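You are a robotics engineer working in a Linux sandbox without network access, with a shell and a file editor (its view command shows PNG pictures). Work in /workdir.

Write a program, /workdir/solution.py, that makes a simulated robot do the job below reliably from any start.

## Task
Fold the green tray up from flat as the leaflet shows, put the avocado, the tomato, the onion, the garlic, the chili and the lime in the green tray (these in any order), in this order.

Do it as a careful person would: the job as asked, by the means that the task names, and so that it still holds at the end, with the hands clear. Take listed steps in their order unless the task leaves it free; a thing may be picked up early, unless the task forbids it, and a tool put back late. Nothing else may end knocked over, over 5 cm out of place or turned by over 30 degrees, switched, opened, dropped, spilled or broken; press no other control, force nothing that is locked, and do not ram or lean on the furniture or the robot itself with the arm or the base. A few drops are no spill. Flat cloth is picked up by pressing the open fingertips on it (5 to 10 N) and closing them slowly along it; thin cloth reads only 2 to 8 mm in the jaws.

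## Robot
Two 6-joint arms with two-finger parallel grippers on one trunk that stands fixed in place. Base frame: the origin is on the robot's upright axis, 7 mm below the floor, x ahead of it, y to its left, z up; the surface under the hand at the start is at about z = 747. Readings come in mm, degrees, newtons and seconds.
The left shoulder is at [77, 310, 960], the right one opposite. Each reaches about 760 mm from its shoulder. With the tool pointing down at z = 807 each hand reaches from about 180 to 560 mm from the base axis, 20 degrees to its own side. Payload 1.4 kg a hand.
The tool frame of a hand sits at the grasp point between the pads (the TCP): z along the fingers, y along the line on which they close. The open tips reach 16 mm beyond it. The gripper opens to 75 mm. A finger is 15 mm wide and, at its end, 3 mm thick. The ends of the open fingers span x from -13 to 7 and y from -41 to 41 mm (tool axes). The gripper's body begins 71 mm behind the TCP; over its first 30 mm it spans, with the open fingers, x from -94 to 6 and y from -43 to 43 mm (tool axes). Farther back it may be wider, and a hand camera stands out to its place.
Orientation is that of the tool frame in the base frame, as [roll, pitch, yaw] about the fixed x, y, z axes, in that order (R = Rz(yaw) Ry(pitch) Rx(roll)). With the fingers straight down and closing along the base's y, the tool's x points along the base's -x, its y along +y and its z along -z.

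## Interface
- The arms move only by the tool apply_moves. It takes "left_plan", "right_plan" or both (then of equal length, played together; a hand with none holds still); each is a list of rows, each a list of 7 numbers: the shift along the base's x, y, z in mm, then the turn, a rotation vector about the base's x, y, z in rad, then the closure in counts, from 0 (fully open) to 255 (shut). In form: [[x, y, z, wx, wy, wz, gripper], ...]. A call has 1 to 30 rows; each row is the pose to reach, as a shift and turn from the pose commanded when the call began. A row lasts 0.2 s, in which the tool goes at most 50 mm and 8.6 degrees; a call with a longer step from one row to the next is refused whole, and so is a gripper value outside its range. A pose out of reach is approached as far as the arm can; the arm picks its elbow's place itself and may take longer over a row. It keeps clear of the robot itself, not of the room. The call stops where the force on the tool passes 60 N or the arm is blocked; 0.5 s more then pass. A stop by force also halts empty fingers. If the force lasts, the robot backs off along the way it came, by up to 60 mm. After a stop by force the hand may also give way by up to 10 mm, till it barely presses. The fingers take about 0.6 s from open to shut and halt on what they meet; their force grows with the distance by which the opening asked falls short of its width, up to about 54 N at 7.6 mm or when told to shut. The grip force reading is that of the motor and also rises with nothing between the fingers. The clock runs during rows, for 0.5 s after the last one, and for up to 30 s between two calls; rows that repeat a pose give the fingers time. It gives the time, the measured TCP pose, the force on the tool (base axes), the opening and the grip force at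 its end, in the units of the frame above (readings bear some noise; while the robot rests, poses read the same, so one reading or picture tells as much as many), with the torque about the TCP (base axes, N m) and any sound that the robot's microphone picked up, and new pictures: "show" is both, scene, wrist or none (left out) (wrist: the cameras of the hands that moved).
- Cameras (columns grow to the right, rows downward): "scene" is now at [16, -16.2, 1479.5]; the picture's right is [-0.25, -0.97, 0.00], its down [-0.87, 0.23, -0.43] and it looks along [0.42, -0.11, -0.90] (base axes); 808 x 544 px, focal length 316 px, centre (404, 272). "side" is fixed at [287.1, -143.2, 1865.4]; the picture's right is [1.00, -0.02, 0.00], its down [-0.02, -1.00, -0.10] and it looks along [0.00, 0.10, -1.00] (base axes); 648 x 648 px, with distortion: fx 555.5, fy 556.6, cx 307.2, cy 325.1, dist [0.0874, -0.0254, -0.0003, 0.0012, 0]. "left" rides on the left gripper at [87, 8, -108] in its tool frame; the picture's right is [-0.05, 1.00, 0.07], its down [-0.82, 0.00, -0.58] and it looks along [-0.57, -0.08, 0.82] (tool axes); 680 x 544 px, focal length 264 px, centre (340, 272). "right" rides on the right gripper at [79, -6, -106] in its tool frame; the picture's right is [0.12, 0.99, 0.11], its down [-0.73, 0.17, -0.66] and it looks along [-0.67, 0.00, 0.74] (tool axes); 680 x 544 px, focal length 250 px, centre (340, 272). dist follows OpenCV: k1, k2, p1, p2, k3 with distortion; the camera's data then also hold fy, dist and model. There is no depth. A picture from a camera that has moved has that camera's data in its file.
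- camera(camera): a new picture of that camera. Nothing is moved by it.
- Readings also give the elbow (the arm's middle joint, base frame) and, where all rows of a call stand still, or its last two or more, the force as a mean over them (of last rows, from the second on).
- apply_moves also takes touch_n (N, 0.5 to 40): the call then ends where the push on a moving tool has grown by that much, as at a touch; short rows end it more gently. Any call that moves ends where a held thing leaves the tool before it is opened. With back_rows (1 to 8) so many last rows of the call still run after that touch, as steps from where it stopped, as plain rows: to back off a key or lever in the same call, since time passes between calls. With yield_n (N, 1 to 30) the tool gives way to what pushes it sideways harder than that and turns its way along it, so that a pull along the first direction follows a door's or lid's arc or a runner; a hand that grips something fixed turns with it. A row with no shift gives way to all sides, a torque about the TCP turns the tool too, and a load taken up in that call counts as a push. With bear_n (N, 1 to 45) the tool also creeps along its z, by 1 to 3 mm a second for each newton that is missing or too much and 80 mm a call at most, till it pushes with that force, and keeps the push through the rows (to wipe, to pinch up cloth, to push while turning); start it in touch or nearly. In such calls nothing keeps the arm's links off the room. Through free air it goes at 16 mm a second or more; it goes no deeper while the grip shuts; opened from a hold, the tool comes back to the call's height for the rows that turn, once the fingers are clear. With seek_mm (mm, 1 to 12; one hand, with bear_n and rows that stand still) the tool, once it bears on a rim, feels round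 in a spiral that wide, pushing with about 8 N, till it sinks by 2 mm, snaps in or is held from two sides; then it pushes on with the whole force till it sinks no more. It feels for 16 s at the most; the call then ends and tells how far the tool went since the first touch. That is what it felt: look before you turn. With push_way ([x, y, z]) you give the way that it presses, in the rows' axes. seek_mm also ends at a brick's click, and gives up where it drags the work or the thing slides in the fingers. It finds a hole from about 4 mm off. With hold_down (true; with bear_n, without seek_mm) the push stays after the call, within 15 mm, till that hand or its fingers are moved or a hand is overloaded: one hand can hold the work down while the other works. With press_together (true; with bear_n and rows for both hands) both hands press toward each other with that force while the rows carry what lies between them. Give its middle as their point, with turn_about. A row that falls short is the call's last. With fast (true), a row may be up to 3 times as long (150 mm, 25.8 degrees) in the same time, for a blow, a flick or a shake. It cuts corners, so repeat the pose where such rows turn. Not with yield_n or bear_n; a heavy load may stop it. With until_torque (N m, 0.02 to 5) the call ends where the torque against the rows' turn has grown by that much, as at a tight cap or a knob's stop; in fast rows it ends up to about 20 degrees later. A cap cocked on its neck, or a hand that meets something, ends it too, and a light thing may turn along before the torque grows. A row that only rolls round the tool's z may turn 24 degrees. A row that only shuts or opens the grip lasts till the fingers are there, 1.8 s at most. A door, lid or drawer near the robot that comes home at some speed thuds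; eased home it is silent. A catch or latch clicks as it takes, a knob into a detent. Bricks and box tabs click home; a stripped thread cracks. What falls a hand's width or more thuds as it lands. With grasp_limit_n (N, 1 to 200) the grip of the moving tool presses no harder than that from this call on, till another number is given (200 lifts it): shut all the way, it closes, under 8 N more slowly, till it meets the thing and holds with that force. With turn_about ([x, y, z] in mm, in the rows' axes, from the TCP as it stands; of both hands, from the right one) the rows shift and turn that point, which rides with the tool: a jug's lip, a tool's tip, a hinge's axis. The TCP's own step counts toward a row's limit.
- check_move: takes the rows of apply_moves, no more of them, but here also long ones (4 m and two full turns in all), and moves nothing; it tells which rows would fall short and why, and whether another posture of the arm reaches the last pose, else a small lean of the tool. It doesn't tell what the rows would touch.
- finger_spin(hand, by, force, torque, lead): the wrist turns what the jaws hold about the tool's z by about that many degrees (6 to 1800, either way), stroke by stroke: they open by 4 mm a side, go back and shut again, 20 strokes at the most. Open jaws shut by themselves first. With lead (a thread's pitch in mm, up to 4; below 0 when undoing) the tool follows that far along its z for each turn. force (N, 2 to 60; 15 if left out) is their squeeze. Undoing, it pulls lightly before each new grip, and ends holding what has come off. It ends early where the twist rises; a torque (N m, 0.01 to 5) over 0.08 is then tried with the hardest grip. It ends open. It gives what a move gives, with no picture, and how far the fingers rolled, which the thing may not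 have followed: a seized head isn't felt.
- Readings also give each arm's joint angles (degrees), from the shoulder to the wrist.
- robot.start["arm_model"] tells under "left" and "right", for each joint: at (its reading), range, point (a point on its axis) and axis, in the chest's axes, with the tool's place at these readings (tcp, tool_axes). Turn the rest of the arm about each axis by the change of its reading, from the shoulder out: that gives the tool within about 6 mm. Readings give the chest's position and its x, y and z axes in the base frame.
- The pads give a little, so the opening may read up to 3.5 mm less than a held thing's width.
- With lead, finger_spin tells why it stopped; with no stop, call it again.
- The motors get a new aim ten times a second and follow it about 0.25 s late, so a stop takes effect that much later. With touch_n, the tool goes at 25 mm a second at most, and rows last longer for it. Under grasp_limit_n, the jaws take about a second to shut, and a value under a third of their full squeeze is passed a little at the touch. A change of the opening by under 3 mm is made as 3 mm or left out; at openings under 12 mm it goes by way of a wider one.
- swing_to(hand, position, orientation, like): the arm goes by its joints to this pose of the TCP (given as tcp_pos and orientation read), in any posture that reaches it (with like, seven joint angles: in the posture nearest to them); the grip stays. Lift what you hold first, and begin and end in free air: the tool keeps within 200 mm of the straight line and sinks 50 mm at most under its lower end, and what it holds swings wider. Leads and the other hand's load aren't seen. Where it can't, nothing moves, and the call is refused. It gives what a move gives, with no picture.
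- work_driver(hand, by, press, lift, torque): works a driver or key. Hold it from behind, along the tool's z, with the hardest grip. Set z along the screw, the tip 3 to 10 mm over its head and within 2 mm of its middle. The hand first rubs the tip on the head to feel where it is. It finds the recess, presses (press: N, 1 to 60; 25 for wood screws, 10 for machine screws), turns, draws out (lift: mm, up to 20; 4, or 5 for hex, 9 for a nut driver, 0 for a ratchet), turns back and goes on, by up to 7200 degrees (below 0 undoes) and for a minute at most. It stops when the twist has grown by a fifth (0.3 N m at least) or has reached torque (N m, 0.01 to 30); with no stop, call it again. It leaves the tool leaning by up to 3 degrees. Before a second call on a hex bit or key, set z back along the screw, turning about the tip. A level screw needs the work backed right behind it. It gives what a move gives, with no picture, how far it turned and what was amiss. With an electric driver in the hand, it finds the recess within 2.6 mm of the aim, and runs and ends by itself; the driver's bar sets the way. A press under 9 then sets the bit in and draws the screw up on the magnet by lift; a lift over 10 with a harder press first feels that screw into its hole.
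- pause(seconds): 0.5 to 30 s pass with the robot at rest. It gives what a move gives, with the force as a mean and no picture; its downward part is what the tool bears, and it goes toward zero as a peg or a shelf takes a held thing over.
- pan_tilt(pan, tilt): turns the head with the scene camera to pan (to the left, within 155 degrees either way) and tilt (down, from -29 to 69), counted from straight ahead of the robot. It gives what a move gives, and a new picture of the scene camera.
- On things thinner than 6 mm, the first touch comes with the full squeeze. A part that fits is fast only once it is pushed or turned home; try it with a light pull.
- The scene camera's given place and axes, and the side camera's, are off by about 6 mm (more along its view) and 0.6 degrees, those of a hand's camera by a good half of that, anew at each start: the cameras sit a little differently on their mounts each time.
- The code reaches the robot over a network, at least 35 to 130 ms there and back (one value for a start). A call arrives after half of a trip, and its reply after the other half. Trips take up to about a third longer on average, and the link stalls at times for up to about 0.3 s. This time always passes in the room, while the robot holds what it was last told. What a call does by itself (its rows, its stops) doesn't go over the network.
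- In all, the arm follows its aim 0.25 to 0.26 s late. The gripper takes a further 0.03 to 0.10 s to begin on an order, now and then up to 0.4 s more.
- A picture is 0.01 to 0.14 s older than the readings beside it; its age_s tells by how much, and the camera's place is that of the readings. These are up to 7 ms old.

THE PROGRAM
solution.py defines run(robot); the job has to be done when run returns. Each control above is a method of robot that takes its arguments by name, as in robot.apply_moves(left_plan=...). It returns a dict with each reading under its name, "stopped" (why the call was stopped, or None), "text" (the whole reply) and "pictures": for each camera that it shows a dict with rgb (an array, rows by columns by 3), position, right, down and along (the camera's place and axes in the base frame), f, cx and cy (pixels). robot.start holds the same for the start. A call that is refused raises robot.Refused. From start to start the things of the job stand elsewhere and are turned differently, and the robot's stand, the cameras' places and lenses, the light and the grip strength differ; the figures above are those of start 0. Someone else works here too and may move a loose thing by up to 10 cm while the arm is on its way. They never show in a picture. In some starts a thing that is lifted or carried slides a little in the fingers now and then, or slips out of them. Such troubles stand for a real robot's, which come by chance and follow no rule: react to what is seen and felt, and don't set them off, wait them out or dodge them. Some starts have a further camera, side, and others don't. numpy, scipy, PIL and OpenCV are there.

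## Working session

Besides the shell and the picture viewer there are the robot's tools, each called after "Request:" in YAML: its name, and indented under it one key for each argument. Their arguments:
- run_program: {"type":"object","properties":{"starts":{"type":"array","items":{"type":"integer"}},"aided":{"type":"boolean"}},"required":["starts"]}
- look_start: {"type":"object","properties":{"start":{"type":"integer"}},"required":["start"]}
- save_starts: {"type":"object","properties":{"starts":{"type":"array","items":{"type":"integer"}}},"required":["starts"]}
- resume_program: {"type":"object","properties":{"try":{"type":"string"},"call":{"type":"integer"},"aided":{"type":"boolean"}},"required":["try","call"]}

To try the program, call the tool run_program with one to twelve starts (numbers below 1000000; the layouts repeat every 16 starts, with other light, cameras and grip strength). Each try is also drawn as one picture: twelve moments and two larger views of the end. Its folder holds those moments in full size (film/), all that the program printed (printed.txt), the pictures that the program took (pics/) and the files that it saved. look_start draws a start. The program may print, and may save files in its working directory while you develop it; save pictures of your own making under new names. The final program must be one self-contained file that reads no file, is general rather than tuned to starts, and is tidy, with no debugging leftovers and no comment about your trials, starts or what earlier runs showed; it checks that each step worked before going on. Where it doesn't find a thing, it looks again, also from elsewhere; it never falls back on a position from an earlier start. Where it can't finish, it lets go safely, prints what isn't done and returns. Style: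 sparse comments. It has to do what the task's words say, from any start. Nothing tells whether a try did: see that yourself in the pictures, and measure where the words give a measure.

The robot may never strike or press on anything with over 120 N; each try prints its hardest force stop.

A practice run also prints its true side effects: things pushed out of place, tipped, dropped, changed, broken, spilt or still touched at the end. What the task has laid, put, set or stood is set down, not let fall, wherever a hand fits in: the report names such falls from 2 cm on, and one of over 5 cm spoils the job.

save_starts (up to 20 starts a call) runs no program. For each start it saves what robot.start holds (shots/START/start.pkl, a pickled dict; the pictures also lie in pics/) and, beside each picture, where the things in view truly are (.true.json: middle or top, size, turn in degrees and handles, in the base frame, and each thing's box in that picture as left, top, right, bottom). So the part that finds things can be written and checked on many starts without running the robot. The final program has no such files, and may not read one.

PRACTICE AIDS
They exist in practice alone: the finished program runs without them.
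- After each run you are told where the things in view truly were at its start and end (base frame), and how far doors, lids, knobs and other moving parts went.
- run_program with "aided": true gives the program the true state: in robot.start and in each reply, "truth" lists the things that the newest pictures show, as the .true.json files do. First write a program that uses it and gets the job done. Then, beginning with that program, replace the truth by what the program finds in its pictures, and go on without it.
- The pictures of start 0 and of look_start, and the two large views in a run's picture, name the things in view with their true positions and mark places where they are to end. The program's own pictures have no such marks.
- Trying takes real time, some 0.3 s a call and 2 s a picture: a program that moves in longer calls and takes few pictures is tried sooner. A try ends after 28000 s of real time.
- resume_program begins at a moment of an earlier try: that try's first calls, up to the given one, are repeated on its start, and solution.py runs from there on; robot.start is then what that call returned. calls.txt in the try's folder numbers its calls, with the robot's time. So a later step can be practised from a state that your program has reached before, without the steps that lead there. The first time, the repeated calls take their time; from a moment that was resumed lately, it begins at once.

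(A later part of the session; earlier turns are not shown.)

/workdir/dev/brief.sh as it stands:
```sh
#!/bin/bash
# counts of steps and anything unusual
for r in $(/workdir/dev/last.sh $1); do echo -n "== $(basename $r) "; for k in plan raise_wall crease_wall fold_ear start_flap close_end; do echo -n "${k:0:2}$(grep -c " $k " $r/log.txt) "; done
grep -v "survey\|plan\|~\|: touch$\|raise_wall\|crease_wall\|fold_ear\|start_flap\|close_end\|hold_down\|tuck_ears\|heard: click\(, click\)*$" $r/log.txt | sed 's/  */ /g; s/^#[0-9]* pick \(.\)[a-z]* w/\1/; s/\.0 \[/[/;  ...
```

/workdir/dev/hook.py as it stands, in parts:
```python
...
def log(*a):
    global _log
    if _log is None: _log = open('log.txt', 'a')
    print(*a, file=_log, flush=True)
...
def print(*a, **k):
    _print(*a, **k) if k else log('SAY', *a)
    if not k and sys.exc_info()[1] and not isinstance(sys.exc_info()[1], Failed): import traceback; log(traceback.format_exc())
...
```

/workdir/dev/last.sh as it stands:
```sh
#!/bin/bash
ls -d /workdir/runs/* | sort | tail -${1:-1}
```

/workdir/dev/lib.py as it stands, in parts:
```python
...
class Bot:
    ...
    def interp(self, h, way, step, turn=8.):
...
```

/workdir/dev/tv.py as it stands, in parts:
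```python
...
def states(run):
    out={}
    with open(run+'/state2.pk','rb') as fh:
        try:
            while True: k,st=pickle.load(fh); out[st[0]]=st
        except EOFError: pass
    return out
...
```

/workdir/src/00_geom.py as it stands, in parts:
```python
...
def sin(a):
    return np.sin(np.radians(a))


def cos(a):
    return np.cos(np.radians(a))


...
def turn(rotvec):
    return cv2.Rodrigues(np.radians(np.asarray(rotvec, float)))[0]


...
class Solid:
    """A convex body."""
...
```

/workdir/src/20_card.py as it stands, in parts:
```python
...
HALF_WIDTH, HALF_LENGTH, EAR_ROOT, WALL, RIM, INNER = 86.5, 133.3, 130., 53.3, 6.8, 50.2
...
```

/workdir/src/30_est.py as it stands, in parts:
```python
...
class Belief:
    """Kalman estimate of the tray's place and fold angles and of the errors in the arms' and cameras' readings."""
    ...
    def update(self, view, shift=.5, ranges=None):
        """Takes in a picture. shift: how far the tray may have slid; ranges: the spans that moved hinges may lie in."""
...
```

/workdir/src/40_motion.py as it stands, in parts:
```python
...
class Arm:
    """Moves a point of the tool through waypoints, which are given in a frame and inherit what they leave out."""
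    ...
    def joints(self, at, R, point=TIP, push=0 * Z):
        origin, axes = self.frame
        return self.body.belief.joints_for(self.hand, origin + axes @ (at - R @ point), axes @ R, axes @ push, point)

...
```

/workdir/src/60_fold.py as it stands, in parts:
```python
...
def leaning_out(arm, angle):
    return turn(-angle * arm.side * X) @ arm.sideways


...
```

Request:
run_program:
  starts: [100,101,102,108,109,110]
  aided: true

```text
start 100: the program ran to its end; ended at 960 s after 541 calls; force stops 0; side effects: none; picture: runs/100_start100/film.png
truly, at the start (base frame, mm): green tray middle [331.0, 140.0, 746.0], turned -53.0 degrees; avocado middle [529.0, 498.0, 771.0], turned 78.0 degrees; green tray inside top [335.0, 142.0, 748.0], turned -53.0 degrees; tomato middle [549.0, -182.0, 764.0], turned -92.0 degrees; onion middle [644.0, -305.0, 772.0], turned 61.0 degrees; garlic middle [343.0, -215.0, 766.0], turned -149.0 degrees; chili middle [297.0, 494.0, 756.0], turned 114.0 degrees; lime middle [399.0, 489.0, 768.0], turned -35.0 degrees; green tray left outer wall middle [236.0, 268.0, 746.0], turned to 0.0 degrees (shut 90.0, open 0.0); green tray right front ear middle [342.0, -63.0, 746.0], turned to 0.0 degrees (shut 90.0, open 0.0); green tray left back ear middle [320.0, 342.0, 746.0], turned to 0.0 degrees (shut 90.0, open 0.0); green tray left wall top middle [218.0, 292.0, 746.0], turned to 0.0 degrees (shut 90.0, open 0.0); green tray front wall middle [240.0, 72.0, 746.0], turned to 0.0 degrees (shut 90.0, open 0.0); green tray left inner wall middle [201.0, 316.0, 746.0], turned to 0.0 degrees (shut 90.0, open 0.0); green tray back wall middle [422.0, 207.0, 746.0], turned to 0.0 degrees (shut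 90.0, open 0.0); green tray right outer wall middle [427.0, 11.0, 746.0], turned to 0.0 degrees (shut 90.0, open 0.0)
truly, at the end (base frame, mm): green tray middle [376.0, 64.0, 746.0], turned -84.0 degrees; avocado middle [348.0, 135.0, 774.0], turned -47.0 degrees; green tray inside top [380.0, 65.0, 748.0], turned -84.0 degrees; tomato middle [334.0, -9.0, 767.0], turned -38.0 degrees; onion middle [413.0, 35.0, 774.0], turned 157.0 degrees; garlic middle [414.0, -20.0, 769.0], turned -69.0 degrees; chili middle [411.0, 138.0, 759.0], turned -89.0 degrees; lime middle [327.0, 70.0, 771.0], turned -35.0 degrees; green tray left wall top middle [361.0, 194.0, 799.0], turned to 90.8 degrees (shut 90.0, open 0.0); green tray left outer wall middle [361.0, 197.0, 773.0], turned to 89.5 degrees (shut 90.0, open 0.0); green tray left front ear middle [314.0, 188.0, 772.0], turned to 89.7 degrees (shut 90.0, open 0.0); green tray left inner wall middle [362.0, 190.0, 773.0], turned to 88.4 degrees (shut 90.0, open 0.0); green tray left back ear middle [409.0, 199.0, 772.0], turned to 89.7 degrees (shut 90.0, open 0.0)
truly, parts that move: green tray left outer wall turns from 90 (shut) to 0 (open) degrees: 0 at the start, 0 to 92 on the way, 89.5 at the end; green tray right front ear turns from 90 (shut) to 0 (open) degrees: 0 at the start, -23.2 to 155 on the way, 89.7 at the end; green tray left back ear turns from 90 (shut) to 0 (open) degrees: 0 at the start, -20.3 to 157.8 on the way, 89.7 at the end; green tray left wall top turns from 90 (shut) to 0 (open) degrees: 0 at the start, 0 to 99.4 on the way, 90.8 at the end; green tray front wall turns from 90 (shut) to 0 (open) degrees: 0 at the start, 0 to 144.5 on the way, 89.4 at the end; green tray left inner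 wall turns from 90 (shut) to 0 (open) degrees: 0 at the start, 0 to 109.5 on the way, 88.4 at the end; green tray back wall turns from 90 (shut) to 0 (open) degrees: 0 at the start, 0 to 143.5 on the way, 89.4 at the end; green tray right outer wall turns from 90 (shut) to 0 (open) degrees: 0 at the start, 0 to 90.2 on the way, 89.5 at the end

start 101: the program ran to its end; ended at 940 s after 520 calls; force stops 0; side effects: none; picture: runs/100_start101/film.png
truly, at the start (base frame, mm): green tray middle [444.0, 46.0, 738.0], turned 75.0 degrees; avocado middle [274.0, 443.0, 765.0], turned 54.0 degrees; green tray inside top [440.0, 47.0, 740.0], turned 75.0 degrees; tomato middle [691.0, -188.0, 757.0], turned -44.0 degrees; onion middle [778.0, -310.0, 765.0], turned 145.0 degrees; garlic middle [543.0, -276.0, 759.0], turned -124.0 degrees; chili middle [344.0, 343.0, 748.0], turned -121.0 degrees; lime middle [560.0, 506.0, 758.0], turned 15.0 degrees; green tray right back ear middle [379.0, 237.0, 738.0], turned to 0.0 degrees (shut 90.0, open 0.0); green tray left inner wall middle [389.0, -167.0, 738.0], turned to 0.0 degrees (shut 90.0, open 0.0); green tray left wall top middle [396.0, -138.0, 738.0], turned to 0.0 degrees (shut 90.0, open 0.0); green tray right inner wall middle [499.0, 258.0, 738.0], turned to 0.0 degrees (shut 90.0, open 0.0); green tray left front ear middle [509.0, -146.0, 738.0], turned to 0.0 degrees (shut 90.0, open 0.0); green tray left outer wall middle [404.0, -109.0, 738.0], turned to 0.0 degrees (shut 90.0, open 0.0); green tray right wall top middle [492.0, 229.0, 738.0], turned to 0.0 degrees (shut 90.0, open 0.0); green tray right outer wall middle [484.0, 200.0, 738.0], turned to 0.0 degrees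 (shut 90.0, open 0.0)
truly, at the end (base frame, mm): green tray middle [378.0, 50.0, 738.0], turned 89.0 degrees; avocado middle [358.0, 110.0, 768.0], turned -31.0 degrees; green tray inside top [374.0, 50.0, 740.0], turned 89.0 degrees; tomato middle [406.0, -46.0, 760.0], turned 18.0 degrees; onion middle [414.0, 12.0, 768.0], turned -113.0 degrees; garlic middle [340.0, -17.0, 762.0], turned -127.0 degrees; chili middle [422.0, 123.0, 751.0], turned 90.0 degrees; lime middle [330.0, 47.0, 761.0], turned -8.0 degrees; green tray right wall top middle [380.0, 180.0, 792.0], turned to 89.9 degrees (shut 90.0, open 0.0); green tray right back ear middle [333.0, 181.0, 764.0], turned to 89.7 degrees (shut 90.0, open 0.0); green tray right outer wall middle [380.0, 184.0, 765.0], turned to 89.5 degrees (shut 90.0, open 0.0); green tray right inner wall middle [380.0, 176.0, 765.0], turned to 89.3 degrees (shut 90.0, open 0.0); green tray right front ear middle [428.0, 179.0, 764.0], turned to 89.7 degrees (shut 90.0, open 0.0); green tray left wall top middle [376.0, -80.0, 791.0], turned to 91.7 degrees (shut 90.0, open 0.0); green tray left back ear middle [329.0, -79.0, 764.0], turned to 89.7 degrees (shut 90.0, open 0.0); green tray left outer wall middle [376.0, -84.0, 765.0], turned to 89.5 degrees (shut 90.0, open 0.0)
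truly, parts that move: green tray right back ear turns from 90 (shut) to 0 (open) degrees: 0 at the start, -10.2 to 153.4 on the way, 89.7 at the end; green tray left inner wall turns from 90 (shut) to 0 (open) degrees: 0 at the start, 0 to 109.7 on the way, 87.5 at the end; green tray left wall top turns from 90 (shut) to 0 (open) degrees: 0 at the start, 0 to 98.6 on the way, 91.7 at the end; green tray right inner wall turns from 90 (shut) to 0 (open) degrees: 0 at the start, -12.1 to 110 on the way, 89.3 at the end; green tray left front ear turns from 90 (shut) to 0 (open) degrees: 0 at the start, -0.6 to 155.6 on the way, 89.7 at the end; green tray left outer wall turns from 90 (shut) to 0 (open) degrees: 0 at the start, 0 to 90.5 on the way, 89.5 at the end; green tray right wall top turns from 90 (shut) to 0 (open) degrees: 0 at the start, 0 to 98.5 on the way, 89.9 at the end; green tray right outer wall turns from 90 (shut) to 0 (open) degrees: 0 at the start, 0 to 96.3 on the way, 89.5 at the end

start 102: the program ran to its end; ended at 931 s after 526 calls; force stops 0; side effects: none; picture: runs/100_start102/film.png
truly, at the start (base frame, mm): green tray middle [393.0, -8.0, 735.0], turned -68.0 degrees; avocado middle [553.0, 333.0, 761.0], turned -124.0 degrees; green tray inside top [397.0, -6.0, 737.0], turned -68.0 degrees; tomato middle [610.0, -233.0, 754.0], turned -93.0 degrees; onion middle [467.0, -336.0, 760.0], turned 80.0 degrees; garlic middle [562.0, -420.0, 755.0], turned -166.0 degrees; chili middle [215.0, 333.0, 744.0], turned -28.0 degrees; lime middle [367.0, 326.0, 756.0], turned 6.0 degrees; green tray left outer wall middle [333.0, 140.0, 735.0], turned to 0.0 degrees (shut 90.0, open 0.0); green tray right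 front ear middle [353.0, -207.0, 735.0], turned to 0.0 degrees (shut 90.0, open 0.0); green tray left wall top middle [322.0, 168.0, 735.0], turned to 0.0 degrees (shut 90.0, open 0.0); green tray left inner wall middle [311.0, 195.0, 735.0], turned to 0.0 degrees (shut 90.0, open 0.0); green tray left front ear middle [226.0, 107.0, 735.0], turned to 0.0 degrees (shut 90.0, open 0.0); green tray right outer wall middle [453.0, -156.0, 735.0], turned to 0.0 degrees (shut 90.0, open 0.0); green tray right wall top middle [464.0, -184.0, 735.0], turned to 0.0 degrees (shut 90.0, open 0.0); green tray right inner wall middle [475.0, -211.0, 735.0], turned to 0.0 degrees (shut 90.0, open 0.0)
truly, at the end (base frame, mm): green tray middle [386.0, 7.0, 735.0], turned -90.0 degrees; avocado middle [403.0, 76.0, 764.0], turned -179.0 degrees; green tray inside top [390.0, 7.0, 737.0], turned -90.0 degrees; tomato middle [354.0, -29.0, 757.0], turned 12.0 degrees; onion middle [354.0, -82.0, 763.0], turned 174.0 degrees; garlic middle [431.0, -60.0, 758.0], turned -83.0 degrees; chili middle [416.0, 17.0, 747.0], turned -2.0 degrees; lime middle [339.0, 43.0, 759.0], turned 1.0 degrees; green tray left wall top middle [387.0, 138.0, 788.0], turned to 90.6 degrees (shut 90.0, open 0.0); green tray left front ear middle [340.0, 138.0, 761.0], turned to 89.7 degrees (shut 90.0, open 0.0); green tray left outer wall middle [387.0, 141.0, 762.0], turned to 89.5 degrees (shut 90.0, open 0.0); green tray right wall top middle [385.0, -123.0, 788.0], turned to 89.2 degrees (shut 90.0, open 0.0); green tray left inner wall middle [387.0, 134.0, 762.0], turned to 88.6 degrees (shut 90.0, open 0.0); green tray right front ear middle [337.0, -122.0, 761.0], turned to 89.7 degrees (shut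 90.0, open 0.0); green tray right outer wall middle [385.0, -126.0, 762.0], turned to 89.5 degrees (shut 90.0, open 0.0); green tray right inner wall middle [385.0, -119.0, 762.0], turned to 90.0 degrees (shut 90.0, open 0.0)
truly, parts that move: green tray left outer wall turns from 90 (shut) to 0 (open) degrees: 0 at the start, 0 to 92.7 on the way, 89.5 at the end; green tray right front ear turns from 90 (shut) to 0 (open) degrees: 0 at the start, -1.1 to 153 on the way, 89.7 at the end; green tray left wall top turns from 90 (shut) to 0 (open) degrees: 0 at the start, 0 to 99.1 on the way, 90.6 at the end; green tray left inner wall turns from 90 (shut) to 0 (open) degrees: 0 at the start, 0 to 109.5 on the way, 88.6 at the end; green tray left front ear turns from 90 (shut) to 0 (open) degrees: 0 at the start, -8.3 to 153.4 on the way, 89.7 at the end; green tray right outer wall turns from 90 (shut) to 0 (open) degrees: 0 at the start, 0 to 90.5 on the way, 89.5 at the end; green tray right wall top turns from 90 (shut) to 0 (open) degrees: 0 at the start, 0 to 99.1 on the way, 89.2 at the end; green tray right inner wall turns from 90 (shut) to 0 (open) degrees: 0 at the start, 0 to 109.6 on the way, 90 at the end

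start 108: the program ran to its end; ended at 1055 s after 583 calls; force stops 0; side effects: chili was let fall 2 cm into its place; picture: runs/100_start108/film.png
truly, at the start (base frame, mm): green tray middle [407.0, -23.0, 739.0], turned -117.0 degrees; avocado middle [616.0, 276.0, 762.0], turned 5.0 degrees; green tray inside top [410.0, -25.0, 740.0], turned -117.0 degrees; tomato middle [511.0, -301.0, 759.0], turned -95.0 degrees; onion middle [229.0, -385.0, 764.0], turned -151.0 degrees; garlic middle [401.0, -374.0, 759.0], turned -16.0 degrees; chili middle [698.0, 406.0, 747.0], turned -62.0 degrees; lime middle [447.0, 395.0, 759.0], turned -55.0 degrees; green tray right outer wall middle [334.0, -166.0, 739.0], turned to 0.0 degrees (shut 90.0, open 0.0); green tray right wall top middle [320.0, -192.0, 739.0], turned to 0.0 degrees (shut 90.0, open 0.0); green tray right inner wall middle [307.0, -218.0, 739.0], turned to 0.0 degrees (shut 90.0, open 0.0); green tray right front ear middle [230.0, -123.0, 739.0], turned to 0.0 degrees (shut 90.0, open 0.0); green tray right back ear middle [429.0, -225.0, 739.0], turned to 0.0 degrees (shut 90.0, open 0.0); green tray front wall middle [306.0, 28.0, 739.0], turned to 0.0 degrees (shut 90.0, open 0.0); green tray back wall middle [507.0, -75.0, 739.0], turned to 0.0 degrees (shut 90.0, open 0.0); green tray left front ear middle [384.0, 178.0, 739.0], turned to 0.0 degrees (shut 90.0, open 0.0)
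truly, at the end (base frame, mm): green tray middle [375.0, -42.0, 739.0], turned -94.0 degrees; avocado middle [359.0, 43.0, 765.0], turned -64.0 degrees; green tray inside top [379.0, -43.0, 740.0], turned -94.0 degrees; tomato middle [336.0, -119.0, 762.0], turned 2.0 degrees; onion middle [337.0, -43.0, 767.0], turned -119.0 degrees; garlic middle [402.0, -112.0, 762.0], turned -7.0 degrees; chili middle [437.0, -9.0, 750.0], turned -134.0 degrees; lime middle [417.0, 45.0, 762.0], turned -140.0 degrees; green tray right wall top middle [366.0, -172.0, 792.0], turned to 90.3 degrees (shut 90.0, open 0.0); green tray right outer wall middle [366.0, -176.0, 765.0], turned to 89.5 degrees (shut 90.0, open 0.0); green tray right front ear middle [319.0, -169.0, 764.0], turned to 89.7 degrees (shut 90.0, open 0.0); green tray right inner wall middle [367.0, -168.0, 766.0], turned to 88.9 degrees (shut 90.0, open 0.0); green tray right back ear middle [414.0, -175.0, 764.0], turned to 89.7 degrees (shut 90.0, open 0.0); green tray left wall top middle [383.0, 88.0, 792.0], turned to 91.0 degrees (shut 90.0, open 0.0); green tray left front ear middle [336.0, 91.0, 764.0], turned to 89.7 degrees (shut 90.0, open 0.0); green tray left outer wall middle [384.0, 91.0, 765.0], turned to 89.5 degrees (shut 90.0, open 0.0)
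truly, parts that move: green tray right outer wall turns from 90 (shut) to 0 (open) degrees: 0 at the start, 0 to 90 on the way, 89.5 at the end; green tray right wall top turns from 90 (shut) to 0 (open) degrees: 0 at the start, 0 to 98.3 on the way, 90.3 at the end; green tray right inner wall turns from 90 (shut) to 0 (open) degrees: 0 at the start, 0 to 110.2 on the way, 88.9 at the end; green tray right front ear turns from 90 (shut) to 0 (open) degrees: 0 at the start, -11.2 to 155.2 on the way, 89.7 at the end; green tray right back ear turns from 90 (shut) to 0 (open) degrees: 0 at the start, -23.9 to 156.5 on the way, 89.7 at the end; green tray front wall turns from 90 (shut) to 0 (open) degrees: 0 at the start, 0 to 140 on the way, 89.4 at the end; green tray back wall turns from 90 (shut) to 0 (open) degrees: 0 at the start, 0 to 144.8 on the way, 89.4 at the end; green tray left front ear turns from 90 (shut) to 0 (open) degrees: 0 at the start, -1 to 152.9 on the way, 89.7 at the end

start 109: the program ran to its end; ended at 1182 s after 658 calls; force stops 0; side effects: none; picture: runs/100_start109/film.png
truly, at the start (base frame, mm): green tray middle [356.0, -64.0, 733.0], turned -75.0 degrees; avocado middle [565.0, 387.0, 757.0], turned -79.0 degrees; green tray inside top [360.0, -63.0, 735.0], turned -75.0 degrees; tomato middle [612.0, -229.0, 752.0], turned -96.0 degrees; onion middle [676.0, -391.0, 757.0], turned -106.0 degrees; garlic middle [535.0, -364.0, 753.0], turned -22.0 degrees; chili middle [292.0, 532.0, 741.0], turned 180.0 degrees; lime middle [435.0, 381.0, 755.0], turned -15.0 degrees; green tray left inner wall middle [299.0, 148.0, 733.0], turned to 0.0 degrees (shut 90.0, open 0.0); green tray left wall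 top middle [307.0, 119.0, 733.0], turned to 0.0 degrees (shut 90.0, open 0.0); green tray left outer wall middle [314.0, 90.0, 733.0], turned to 0.0 degrees (shut 90.0, open 0.0); green tray left front ear middle [204.0, 70.0, 733.0], turned to 0.0 degrees (shut 90.0, open 0.0); green tray left back ear middle [420.0, 128.0, 733.0], turned to 0.0 degrees (shut 90.0, open 0.0); green tray right inner wall middle [413.0, -276.0, 733.0], turned to 0.0 degrees (shut 90.0, open 0.0); green tray right front ear middle [292.0, -257.0, 733.0], turned to 0.0 degrees (shut 90.0, open 0.0); green tray right wall top middle [405.0, -248.0, 733.0], turned to 0.0 degrees (shut 90.0, open 0.0)
truly, at the end (base frame, mm): green tray middle [371.0, -95.0, 733.0], turned -85.0 degrees; avocado middle [393.0, -25.0, 760.0], turned -174.0 degrees; green tray inside top [375.0, -94.0, 735.0], turned -85.0 degrees; tomato middle [402.0, -161.0, 755.0], turned -70.0 degrees; onion middle [676.0, -391.0, 757.0], turned -106.0 degrees; garlic middle [346.0, -190.0, 756.0], turned 131.0 degrees; chili middle [321.0, -19.0, 744.0], turned 92.0 degrees; lime middle [326.0, -95.0, 758.0], turned -1.0 degrees; green tray right wall top middle [383.0, -224.0, 786.0], turned to 90.9 degrees (shut 90.0, open 0.0); green tray right front ear middle [335.0, -228.0, 759.0], turned to 89.7 degrees (shut 90.0, open 0.0); green tray right outer wall middle [383.0, -228.0, 760.0], turned to 89.5 degrees (shut 90.0, open 0.0); green tray right inner wall middle [383.0, -220.0, 760.0], turned to 88.4 degrees (shut 90.0, open 0.0); green tray right back ear middle [430.0, -220.0, 759.0], turned to 89.7 degrees (shut 90.0, open 0.0); green tray front wall middle [285.0, -102.0, 760.0], turned to 89.3 degrees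 (shut 90.0, open 0.0)
truly, parts that move: green tray left inner wall turns from 90 (shut) to 0 (open) degrees: 0 at the start, -12.3 to 109.5 on the way, 88.6 at the end; green tray left wall top turns from 90 (shut) to 0 (open) degrees: 0 at the start, 0 to 99.5 on the way, 90.6 at the end; green tray left outer wall turns from 90 (shut) to 0 (open) degrees: 0 at the start, 0 to 99.2 on the way, 89.5 at the end; green tray left front ear turns from 90 (shut) to 0 (open) degrees: 0 at the start, -17.7 to 151.1 on the way, 89.7 at the end; green tray left back ear turns from 90 (shut) to 0 (open) degrees: 0 at the start, -12.7 to 158.1 on the way, 89.7 at the end; green tray right inner wall turns from 90 (shut) to 0 (open) degrees: 0 at the start, 0 to 111.3 on the way, 88.4 at the end; green tray right front ear turns from 90 (shut) to 0 (open) degrees: 0 at the start, -17.7 to 155.8 on the way, 89.7 at the end; green tray right wall top turns from 90 (shut) to 0 (open) degrees: 0 at the start, 0 to 98.5 on the way, 90.9 at the end

start 110: the program ran to its end; ended at 1052 s after 635 calls; force stops 0; side effects: none; picture: runs/100_start110/film.png
truly, at the start (base frame, mm): green tray middle [386.0, 158.0, 740.0], turned -77.0 degrees; avocado middle [454.0, 430.0, 767.0], turned -67.0 degrees; green tray inside top [390.0, 159.0, 742.0], turned -77.0 degrees; tomato middle [542.0, -159.0, 759.0], turned -47.0 degrees; onion middle [663.0, -125.0, 767.0], turned -133.0 degrees; garlic middle [289.0, -248.0, 760.0], turned -166.0 degrees; chili middle [280.0, 477.0, 749.0], turned 175.0 degrees; lime middle [375.0, 521.0, 761.0], turned 5.0 degrees; green tray left outer wall middle [349.0, 314.0, 740.0], turned to 0.0 degrees (shut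 90.0, open 0.0); green tray left wall top middle [342.0, 343.0, 740.0], turned to 0.0 degrees (shut 90.0, open 0.0); green tray left inner wall middle [335.0, 371.0, 740.0], turned to 0.0 degrees (shut 90.0, open 0.0); green tray left front ear middle [238.0, 297.0, 740.0], turned to 0.0 degrees (shut 90.0, open 0.0); green tray left back ear middle [456.0, 349.0, 740.0], turned to 0.0 degrees (shut 90.0, open 0.0); green tray front wall middle [276.0, 132.0, 740.0], turned to 0.0 degrees (shut 90.0, open 0.0); green tray back wall middle [496.0, 184.0, 740.0], turned to 0.0 degrees (shut 90.0, open 0.0); leaflet middle [658.0, 164.0, 871.0], turned -73.0 degrees
truly, at the end (base frame, mm): green tray middle [380.0, 84.0, 740.0], turned -87.0 degrees; avocado middle [403.0, 154.0, 770.0], turned -173.0 degrees; green tray inside top [384.0, 85.0, 742.0], turned -87.0 degrees; tomato middle [354.0, 1.0, 762.0], turned 89.0 degrees; onion middle [349.0, 62.0, 770.0], turned -95.0 degrees; garlic middle [413.0, 19.0, 763.0], turned -174.0 degrees; chili middle [280.0, 477.0, 749.0], turned 175.0 degrees; lime middle [333.0, 127.0, 764.0], turned 22.0 degrees; green tray left wall top middle [374.0, 214.0, 793.0], turned to 90.1 degrees (shut 90.0, open 0.0); green tray left front ear middle [326.0, 212.0, 766.0], turned to 89.7 degrees (shut 90.0, open 0.0); green tray left outer wall middle [373.0, 218.0, 767.0], turned to 89.5 degrees (shut 90.0, open 0.0); green tray left inner wall middle [374.0, 211.0, 767.0], turned to 89.1 degrees (shut 90.0, open 0.0); green tray left back ear middle [421.0, 217.0, 766.0], turned to 89.7 degrees (shut 90.0, open 0.0); green tray front wall middle [293.0, 80.0, 767.0], turned to 89.4 degrees (shut 90.0, open 0.0)
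truly, parts that move: green tray left outer wall turns from 90 (shut) to 0 (open) degrees: 0 at the start, 0 to 91.4 on the way, 89.5 at the end; green tray left wall top turns from 90 (shut) to 0 (open) degrees: 0 at the start, 0 to 99.2 on the way, 90.1 at the end; green tray left inner wall turns from 90 (shut) to 0 (open) degrees: 0 at the start, 0 to 108.9 on the way, 89.1 at the end; green tray left front ear turns from 90 (shut) to 0 (open) degrees: 0 at the start, -12.2 to 154.2 on the way, 89.7 at the end; green tray left back ear turns from 90 (shut) to 0 (open) degrees: 0 at the start, -19.7 to 157 on the way, 89.7 at the end; green tray front wall turns from 90 (shut) to 0 (open) degrees: 0 at the start, 0 to 140.5 on the way, 89.4 at the end; green tray back wall turns from 90 (shut) to 0 (open) degrees: 0 at the start, 0 to 143.2 on the way, 89.4 at the end; green tray right front ear turns from 90 (shut) to 0 (open) degrees: 0 at the start, -12.2 to 154.6 on the way, 89.7 at the end
```

```bash
cd /workdir && dev/brief.sh 6 14; grep -n -m1 -B8 "has moved" runs/100_start110/log.txt | cut -c1-130; grep -n -m2 -B7 "SAY" runs/100_start109/log.txt | cut -c1-130
```

```text
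== 100_start100 pl6 ra2 cr2 fo4 st2 cl6 a52.0 56[-6,0,-5];c26.7 28[-7,0,7];l45.1 47[-4,0,-4];t48.8 52[-5,0,-3];g46.6 48[-7,0,-2];o49.9 52[-8,0,-2];SAY The tray is folded and packed.;
== 100_start101 pl4 ra3 cr2 fo4 st2 cl8  #144 left hand OOR: row 2 (row 2: the arm would meet the robot's body; short by 4.0 mm and 0.0 degrees); #279 stopped in row 2 (left hand): the held thing left the tool;a56.8 59[-7,0,-4];c24.4 27[-7,0,8];g45.1 48[-6,0,-3];l41.2 43[-7,0,-2];t54.6 58[-5,0,-1];o53.5 55[0,0,-1];SAY The tray is folded and packed.;
== 100_start102 pl5 ra3 cr2 fo4 st2 cl6 a52.0 57[-3,0,-4];l42.8 45[-7,0,-4];c24.5 27[-11,0,6];o49.0 51[-5,0,-4];g44.9 48[-8,0,0];t47.6 50[-3,0,3];SAY The tray is folded and packed.;
== 100_start108 pl4 ra2 cr2 fo4 st2 cl6 a48.2 52[-5,0,-2];t49.4 52[-6,0,-2];l44.0 45[-5,0,-3];g47.5 48[-7,0,-1];o49.8 52[-6,0,-4];SAY Looking again: the jaws missed the chili.;SAY Looking again: the jaws missed the chili.;SAY Looking again: the jaws missed the chili.;SAY Looking again: the jaws missed the chili.;SAY Beginning a step anew: the rest was not found or could not be taken.;c23.8 25[1,0,12];SAY The tray is folded and packed.;
== 100_start109 pl4 ra4 cr2 fo4 st2 cl8  #300 stopped in row 2 (left hand): the held thing left the tool;a49.3 53[-6,0,-3];c23.0 25[-6,0,9];l44.3 47[-6,0,-3];g45.9 48[-7,0,-1];t52.2 56[-4,0,2];SAY Looking again: the onion has moved.;SAY Looking again: the onion has moved.;SAY Looking again: the onion has moved.;SAY Looking again: the onion has moved.;SAY Beginning a step anew: the rest was not found or could not be taken.;SAY Looking again: the onion has moved.;SAY Looking again: the onion has moved.;SAY Looking again: the onion has moved.;
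== 100_start110 pl4 ra3 cr2 fo4 st2 cl6  #134 left hand OOR: row 2 (row 2: the arm would meet the robot's body; short by 5.0 mm and 0.0 degrees);a56.0 60[-7,0,-5];SAY Looking again: the chili has moved.;l43.1 46[-6,0,-4];t49.0 52[-4,0,-2];g46.5 48[-6,0,1];SAY Looking again: the chili has moved.;o54.0 55[-4,0,1];SAY Looking again: the chili has moved.;SAY Looking again: the chili has moved.;SAY Beginning a step anew: the rest was not found or could not be taken.;SAY Looking again: the chili has moved.;SAY Looking again: the chili has moved.;SAY Looking again: the chili has moved.;
70-#356 ~sight_tray l ok B90(89) F90(89) T[378  86 743   4] tip[ 35  14 104] w56 F[-2  1  0]
71-#359 ~lower [36,68,32] lean0 yaw-0 w56 [1,1,-1] F[1,0,6] 
72-#366 survey T [381,86,742,3]  A[3,3]0.9 c[-3,0]1.1 g[-2,-1]0.4 l[-6,2]0.8 o[3,1]0.8 t[3,-1]1.3
73-#369 ~sees [-4,-2] [92,24] z-1 in[-4,-2,102] 1.0
74-#371 ~sees [-5,-3] [93,24] z-0 in[-5,-1,59] 0.9
75-#373 ~lower [264,478,753] lean0 yaw-9 w51 [1,-1,1] F[1,1,1] 
76-#374 ~felt -0 F[0,0,16]
77-#375 ~sees [-1,-4] [117,30] z2 in[-38,-1,0] 1.9
78:SAY Looking again: the chili has moved.
113-#497 ~lower [36,-68,26] lean0 yaw-0 w52 [-5,-1,0] F[0,0,5] 
114-#504 survey T [384,-94,732,5]  A[4,1]1.0 C[-1,-3]1.4 G[-1,0]1.1 L[0,-1]1.1 o[2,-2]1.2 T[-1,-1]1.7
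115-#507 ~sees [-2,-4] [50,49] z-9 in[16,-3,96] 0.8
116-#509 ~sees [-3,-5] [50,49] z-8 in[-3,-3,55] 1.0
117-#511 ~lower [685,-395,756] lean40 yaw-9 w75 [-2,-2,4] F[-6,1,5] 
118-#512 ~felt 9 F[-8,0,11]
119-#512 ~sees [-30,-3] [45,43] z7 in[17,0,-18] 1.7
120:SAY Looking again: the onion has moved.
121-#516 survey T [385,-94,732,5]  A[3,1]0.9 C[-1,-3]1.3 G[-1,0]1.1 L[0,-1]1.1 o[2,-2]1.3 T[-1,-1]1.6
122-#519 ~sees [0,-3] [51,50] z-7 in[18,-2,96] 0.7
123-#521 ~sees [-2,-5] [51,50] z-7 in[-1,-3,55] 1.0
124-#523 ~lower [689,-395,756] lean40 yaw-9 w75 [-3,-4,5] F[-8,0,6] 
125-#524 ~felt 13 F[-4,-2,13]
126-#524 ~sees [-34,-2] [44,41] z12 in[24,1,-24] 1.9
127:SAY Looking again: the onion has moved.
```

```bash
cd /workdir && tail -42 runs/100_start108/log.txt | cut -c1-130; cat dev/sv.py dev/cands.py
```

```text
#476 ~sees [-3,4] [94,24] z-7 in[-38,56,117] 1.4
#479 ~lower [648,433,744] lean38 yaw-3 w75 [1,0,10] F[-5,-2,10] 
#480 ~felt 3 F[-10,-1,18]
#483 ~sees [-4,3] [92,24] z-6 in[-38,46,118] 0.9
#485 ~sees [-8,1] [93,24] z-1 in[-17,21,64] 1.0
#488 ~sees [-1,-2] [90,23] z-5 in[1,-49,121] 0.9
#490 ~sees [-7,0] [93,23] z-1 in[4,-20,65] 0.9
#492 ~lower [708,416,755] lean50 yaw-32 w36 [1,0,2] F[-4,0,1] 
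#494 ~felt -0 F[-8,-2,6]
#495 ~sees [-12,-1] [94,24] z-1 in[2,-8,17] 1.0
SAY Looking again: the jaws missed the chili.
#503 survey T [378,-42,742,-4]  A[2,2]1.3 c[5,3]1.4 G[-1,1]0.7 L[0,1]0.9 O[-3,1]0.6 T[0,0]0.9
#506 ~sees [-1,-9] [92,23] z-7 in[52,-18,118] 1.0
#509 ~lower [668,461,744] lean38 yaw-3 w75 [4,2,10] F[0,-1,8] 
#510 ~felt 2 F[-9,-2,15]
#513 ~sees [2,-4] [91,22] z-3 in[49,10,114] 0.9
#514 ~sees [2,-4] [91,22] z-3 in[7,2,66] 0.9
#516 ~lower [735,452,753] lean56 yaw-9 w48 [0,0,2] F[-1,0,1] 
SAY Looking again: the jaws missed the chili.
#524 survey T [378,-42,742,-4]  A[1,2]1.4 c[3,4]1.3 G[-1,1]0.7 L[0,1]0.9 O[-3,1]0.6 T[0,0]0.9
#527 ~sees [1,-8] [91,22] z-4 in[50,-17,117] 1.0
#530 ~lower [664,467,744] lean38 yaw-3 w74 [4,3,10] F[-2,0,9] 
#531 ~felt 5 F[-4,-1,14]
#534 ~sees NOT []
#534 ~sees [61,-39] [90,22] z-2 in[49,-4,111] 1.0
#535 ~sees NOT []
#535 ~sees [61,-39] [90,22] z-2 in[9,-1,64] 0.9
#537 ~lower [724,455,755] lean52 yaw-15 w49 [0,1,2] F[-3,0,1] 
SAY Looking again: the jaws missed the chili.
#549 survey T [380,-43,742,-4]  A[2,2]1.3 c[15,5]2.0 G[-2,2]0.7 L[-1,2]0.9 O[-3,1]0.6 T[0,0]0.9
SAY Beginning a step anew: the rest was not found or could not be taken.
#555 survey T [379,-43,742,-4]  A[2,2]1.3 c[5,5]1.9 G[-1,1]0.7 L[0,0]1.0 O[-3,1]0.6 T[0,0]1.0
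#558 ~sees [0,-5] [92,22] z-7 in[32,-14,118] 1.1
#560 ~sees [0,-3] [93,23] z-4 in[8,0,67] 0.9
#562 ~lower [664,490,752] lean40 yaw-11 w51 [0,0,1] F[-3,-1,0] 
#563 ~felt 1 F[-6,-1,6]
#563 ~sees [-4,-3] [94,24] z-1 in[4,-1,9] 0.9
#569 pick chili w23.8 25.0 [1,0,12]
#571 ~sight_tray l ok T[374 -46 742  -4] tip[ 39  13 101] w24 F[-3  2 -1]
#574 ~lower [48,28,30] lean0 yaw-120 w24 [0,1,-4] F[-2,2,1] 
#581 survey T [375,-45,742,-4]  A[2,2]1.4 C[7,3]1.8 G[-1,1]0.7 L[0,0]1.2 O[-2,1]0.6 T[0,0]1.0
SAY The tray is folded and packed.
# sv.py RUN n... : redo identify on saved views and draw
__name__='x'; exec(open('/workdir/dev/tv.py').read())
class Bd: pass
def redo(run,n,level=None):
    f=(glob.glob(f'{run}/view{n:03d}.pk')+glob.glob(f'{run}/look{n:03d}.pk'))[0]; B,v,leaf,edge,truth,off=load(f); B.finished=B.x[B.FOLD].min()>60
    ex=_S[run][n][2]; b=Bd(); b.belief=B; b.leaflet=leaf; b.empty_spots=[]; b.surveyed={}; b.lifted=ex.get('lifted',set()); ex=_S[run][n-1][2]
    b.things,b.packed=({k:Thing(*x) for k,x in d.items()} for d in ex.get('things',({},{})))
    if v.name=='scene': sight_tray(B,v)
    r=identify(b,v,level); T=_S[run][n][1]
    os.environ.get('Q') or print(n,*['%s%s%s z%.0f %.1f'%(k[0],(t.middle-off-T[k]['centre'])[:2].round().astype(int).tolist(),(2*t.radii[:2]).round().astype(int).tolist(),t.centre[2]-t.radii[2]-B.x[2],t.doubt) for k,t in r.items()])
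    return draw(v,r.values())
ims=[]
for a in sys.argv[1:]:
    if '_' in a: run=glob.glob('/workdir/runs/'+a)[0]
    else: ims.append(redo(run,int(a)))
c=min(len(ims),3 if len(ims) not in (4,7,8,10,11,12) else 4); grid(ims,c,min(680,1400//c))
# cands.py RUN n kind ... : all candidates of a kind, over the hidden mask
__name__='x'; exec(open('/workdir/dev/tv.py').read())
ims=[]; args=sys.argv[1:]
while args:
    a=args.pop(0)
    if '_' in a: run=glob.glob('/workdir/runs/'+a)[0]; continue
    n=int(a); name=args.pop(0)
    B,v,leaf,edge,truth,off=load(f'{run}/view{n:03d}.pk'); B.finished=B.x[B.FOLD].min()>60
    if v.name=='scene': sight_tray(B,v)
    T=Tabletop(v,B,leaf); C=[c for c in T.candidates(B.x[2],4,{}) if c.name==name and c.doubt<2.2]
    print(n,*sorted({'%.1f%s'%(c.doubt,c.middle[:2].round().astype(int).tolist()) for c in C}))
    im=draw(v,C); im[T.hidden,2]=im[T.hidden,2]//2+100; im[T.bare,0]=im[T.bare,0]//2+110; ims.append(im)
grid(ims,2,700)
```

```bash
cd /workdir && cat dev/base.py | tail -12; python3 dev/sv.py 100_start110 371 375 100_start108 490 495 534 563
```

```text
def overlay(B,v,S=1):
    im=cv2.resize((255*(v.reading['pictures'][v.name]['rgb'][...,::-1]/255.)**.7).astype(np.uint8),None,fx=S,fy=S,interpolation=cv2.INTER_CUBIC); s=v.match.edges
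    for sol in [b for h in HANDS for b in hand_solids(*B.tool(h,v.reading),v.reading[h+'_grip_width'])[:4]]:
        d=(sol.points-v.eye)@v.axes[:,2]
        if d.min()>5: cv2.polylines(im,[cv2.convexHull(((v.project(sol.points)+.5)*S).astype(np.int32))],True,(255,128,0),1)
    for uv,g,d in zip(v.project(s['points']),s['found'],s['due']):
        if g or d: cv2.circle(im,tuple((((uv+.5)*S-.5)*16).astype(int).tolist()),20,(0,255,255) if g and d else (255,255,255) if g else (0,0,255),-1,cv2.LINE_AA,4)
    return im
def grid(ims,cols,w,name='a'):
    ims=[cv2.resize(i,(w,int(w*ims[0].shape[0]/ims[0].shape[1])),interpolation=cv2.INTER_AREA) for i in ims]
    while len(ims)%cols: ims.append(ims[0]*0)
    cv2.imwrite(f'/workdir/view/{name}.png',np.vstack([np.hstack(ims[i:i+cols]) for i in range(0,len(ims),cols)]))
371 c[-5, -3][93, 24] z-0 0.9
375 c[-8, -2][111, 29] z11 1.7
490 c[-14, 3][94, 24] z-0 0.8
495 c[-11, 1][90, 23] z-3 1.1
534 c[-8, 1][93, 24] z-1 2.8Traceback (most recent call last):
  File "/workdir/dev/sv.py", line 15, in <module>
    else: ims.append(redo(run,int(a)))
                     ~~~~^^^^^^^^^^^^
  File "/workdir/dev/sv.py", line 5, in redo
    f=(glob.glob(f'{run}/view{n:03d}.pk')+glob.glob(f'{run}/look{n:03d}.pk'))[0]; B,v,leaf,edge,truth,off=load(f); B.finished=B.x[B.FOLD].min()>60
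      ~~~~~~~~~~~~~~~~~~~~~~~~~~~~~~~~~~~~~~~~~~~~~~~~~~~~~~~~~~~~~~~~~~~~~~~^^^
IndexError: list index out of range
```

```bash
cd /workdir && Q=1 python3 dev/sv.py 100_start110 371 375 100_start108 490 495 534 560
```

```text
(no output)
```

View /workdir/view/a.png

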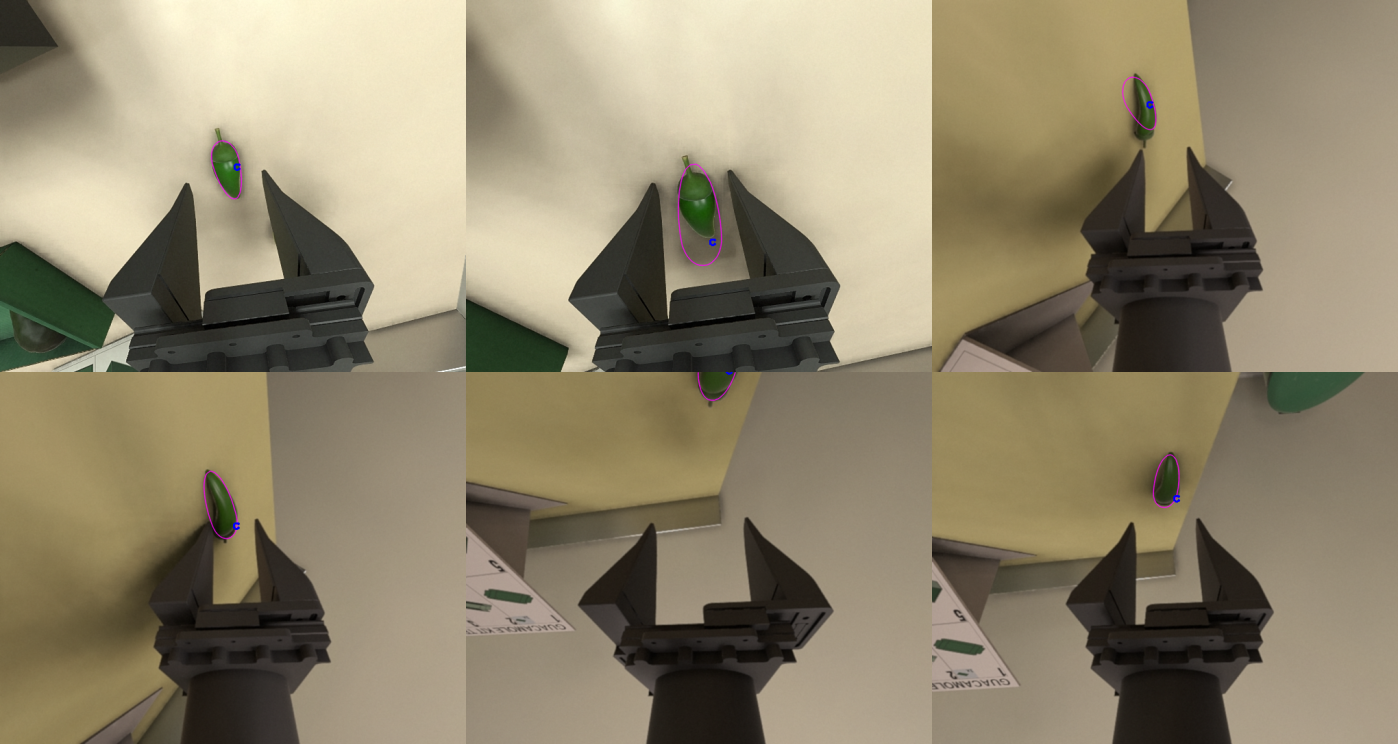

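```bash
cd /workdir && for s in 100 102 109; do echo == $s; grep -v "apply_moves$\|camera$\|pause$" runs/099_start$s/calls.txt | cut -c1-60 | tr '\n' ';'; echo; done; tail -28 runs/099_start102/calls.txt | cut -c1-30 | tr '\n' ';'; ls runs/099_start102/pics | grep png | tail -14 | tr '\n' ' '
cat > /tmp/a.py <<'E'
__name__='x'; exec(open('/workdir/dev/tv.py').read())
S=states('/workdir/runs/100_start101')
n=int([l for l in open('/workdir/runs/100_start101/log.txt') if 'fold_ear' in l][0].split()[0][1:]); st=S[n]
leaf=Solid(*st[2]['body'][1]); B=Belief(); B.__dict__.update(st[3]); print(B.x[:4],st[1]['green tray']['centre'],B.x[B.ARM['left'][:6]])
class Bd: pass
b=Bd(); b.belief=B; b.leaflet=leaf
a=Arm.__new__(Arm); a.__dict__.update(st[4][1]); a.body=b
wall,rest,sx=81,-1,-1
def behind(angle, along=52, up=20):
    return np.array([sx * (HALF_WIDTH + up * cos(wall) - along * sin(angle) * sin(wall)), (EAR_ROOT + along * cos(angle)),1.5 + up * sin(wall) + along * sin(angle) * cos(wall)])
def rolled(angle): return turn(sx * np.interp(angle, (-30, 0, 55, 100), (5, 22, 22, 0)) * Y) @ leaning_out(a, 25)
for ang in (-26,-11,0,8,23,38,55,80):
    print(ang,*a.joints(behind(ang),rolled(ang)))
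print(*a.joints(np.r_[behind(-26)[:2],90],rolled(-26)))
E
python3 /tmp/a.py
```

```text
== 100
3 5.8 s pan_tilt;37 47.6 s pan_tilt;62 95.4 s pan_tilt;64 97.6 s pan_tilt;92 143.1 s pan_tilt;139 247.0 s pan_tilt;163 288.4 s pan_tilt;441 766.5 s pan_tilt;467 819.2 s pan_tilt;493 874.1 s pan_tilt;519 920.4 s pan_tilt;547 969.8 s pan_tilt;573 1018.3 s pan_tilt;600 1069.3 s pan_tilt;
== 102
3 6.0 s pan_tilt;37 46.6 s pan_tilt;61 88.2 s pan_tilt;108 191.4 s pan_tilt;132 232.2 s pan_tilt;291 532.4 s pan_tilt;306 561.3 s pan_tilt;320 585.0 s pan_tilt;
== 109
3 4.6 s pan_tilt;37 44.8 s pan_tilt;60 79.9 s pan_tilt;84 119.8 s pan_tilt;108 159.0 s pan_tilt;158 269.6 s pan_tilt;182 310.4 s pan_tilt;404 713.1 s pan_tilt;433 773.4 s pan_tilt;460 825.2 s pan_tilt;487 874.4 s pan_tilt;515 925.4 s pan_tilt;541 972.5 s pan_tilt;566 1019.5 s pan_tilt;
306 561.3 s pan_tilt;307 561.5 s camera;308 567.0 s apply_moves;309 567.9 s apply_moves;310 567.9 s camera;311 570.9 s apply_moves;312 574.0 s apply_moves;313 574.8 s apply_moves;314 574.9 s camera;315 575.8 s apply_moves;316 576.9 s apply_moves;317 579.9 s apply_moves;318 581.3 s apply_moves;319 583.9 s apply_moves;320 585.0 s pan_tilt;321 585.1 s camera;322 591.2 s apply_moves;323 592.0 s apply_moves;324 592.0 s camera;325 595.0 s apply_moves;326 598.0 s apply_moves;327 598.8 s apply_moves;328 598.9 s camera;329 599.8 s apply_moves;330 600.8 s apply_moves;331 603.8 s apply_moves;332 605.2 s apply_moves;333 607.8 s apply_moves;326_right.png 328_right.png 331_scene.png 332_scene.png 334_right.png 340_left.png 346_scene.png 347_scene.png 350_left.png 354_right.png 361_scene.png 362_scene.png 365_left.png 369_right.png [374.4  50.9 742.5  -0.4] [380.0, 49.0, 738.0] [-1.5  1.  -0.7  5.   0.1  0.3]
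-26 [ 12.2   0.  160.3   3.1  66.7 -78. ] 14.726223297895757
-11 [ 11.7  -3.3 166.1  -7.4  68.2 -79.1] 8.933126921363623
0 [ 12.   -3.9 170.2 -17.1  69.4 -79.3] 4.7603697900357815
8 [ 11.6  -2.7 168.6 -16.6  69.3 -79.6] 6.4001686030504175
23 [ 12.   -0.5 165.6 -15.9  69.4 -79.2] 9.40328387145567
38 [ 13.4   1.5 162.8 -15.6  70.  -77.9] 12.179347425894122
55 [ 15.9   3.5 160.1 -15.7  71.1 -75.5] 14.896059415462673
80 [ 17.7  10.6 144.5   3.5  68.6 -72.3] 30.475966295281836
[ 12.1 -17.  151.   29.4  66.7 -78.1] 23.98381590436034
```

```bash
cd /workdir && cat > dev/pg.py <<'E'
# pg.py RUN from to [cols] : the program's pictures between two call numbers
import sys,glob,cv2,numpy as np
run=glob.glob('/workdir/runs/'+sys.argv[1])[0]; a,b=map(int,sys.argv[2:4]); cols=int(sys.argv[4]) if len(sys.argv)>4 else 4
calls=[int(l.split()[0]) for l in open(run+'/calls.txt') if l.split()[-1] in('camera','pan_tilt')]
fs=sorted(f for f in glob.glob(run+'/pics/*.png') if not f.split('/')[-1].startswith('000')); assert len(fs)==len(calls),(len(fs),len(calls))
ims=[]
for n,f in zip(calls,fs):
    if a<=n<=b and (n+1 not in calls or 'scene' not in f):
        im=cv2.resize((255*(cv2.imread(f)/255.)**.7).astype(np.uint8),(1400//cols,1120//cols),interpolation=cv2.INTER_AREA); cv2.putText(im,'%d %s'%(n,f.split('_')[-1][0]),(4,20),0,.7,(0,0,255),2); ims.append(im)
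while len(ims)%cols: ims.append(ims[0]*0)
cv2.imwrite('/workdir/view/a.png',np.vstack([np.hstack(ims[i:i+cols]) for i in range(0,len(ims),cols)])); print(len(ims))
E
python3 dev/pg.py 099_start102 245 335; sed -n 245,305p runs/099_start102/calls.txt | awk '{printf "%s:%s%s ",$1,$2,substr($4,1,1)}'
```

```text
16
245:440.4a 246:441.4a 247:441.5c 248:443.1a 249:444.3a 250:446.5a 251:448.7a 252:450.1a 253:451.3a 254:458.0a 255:460.8a 256:463.8a 257:464.6a 258:467.8a 259:467.9c 260:469.1a 261:469.2c 262:472.5a 263:479.1a 264:483.3a 265:484.3a 266:485.3a 267:486.3a 268:489.3a 269:489.4c 270:493.1a 271:496.1a 272:497.9a 273:499.9a 274:500.9a 275:503.1a 276:504.9a 277:506.3a 278:507.5a 279:510.8a 280:511.8a 281:513.6a 282:516.4a 283:517.6a 284:520.8a 285:523.8a 286:523.9c 287:525.8a 288:525.9c 289:528.2a 290:531.3a 291:532.4p 292:532.5c 293:535.5a 294:535.7c 295:537.1a 296:538.3a 297:539.5a 298:541.7a 299:545.5a 300:545.6c 301:546.8a 302:550.6a 303:555.6a 304:557.2a 305:560.2a 
```

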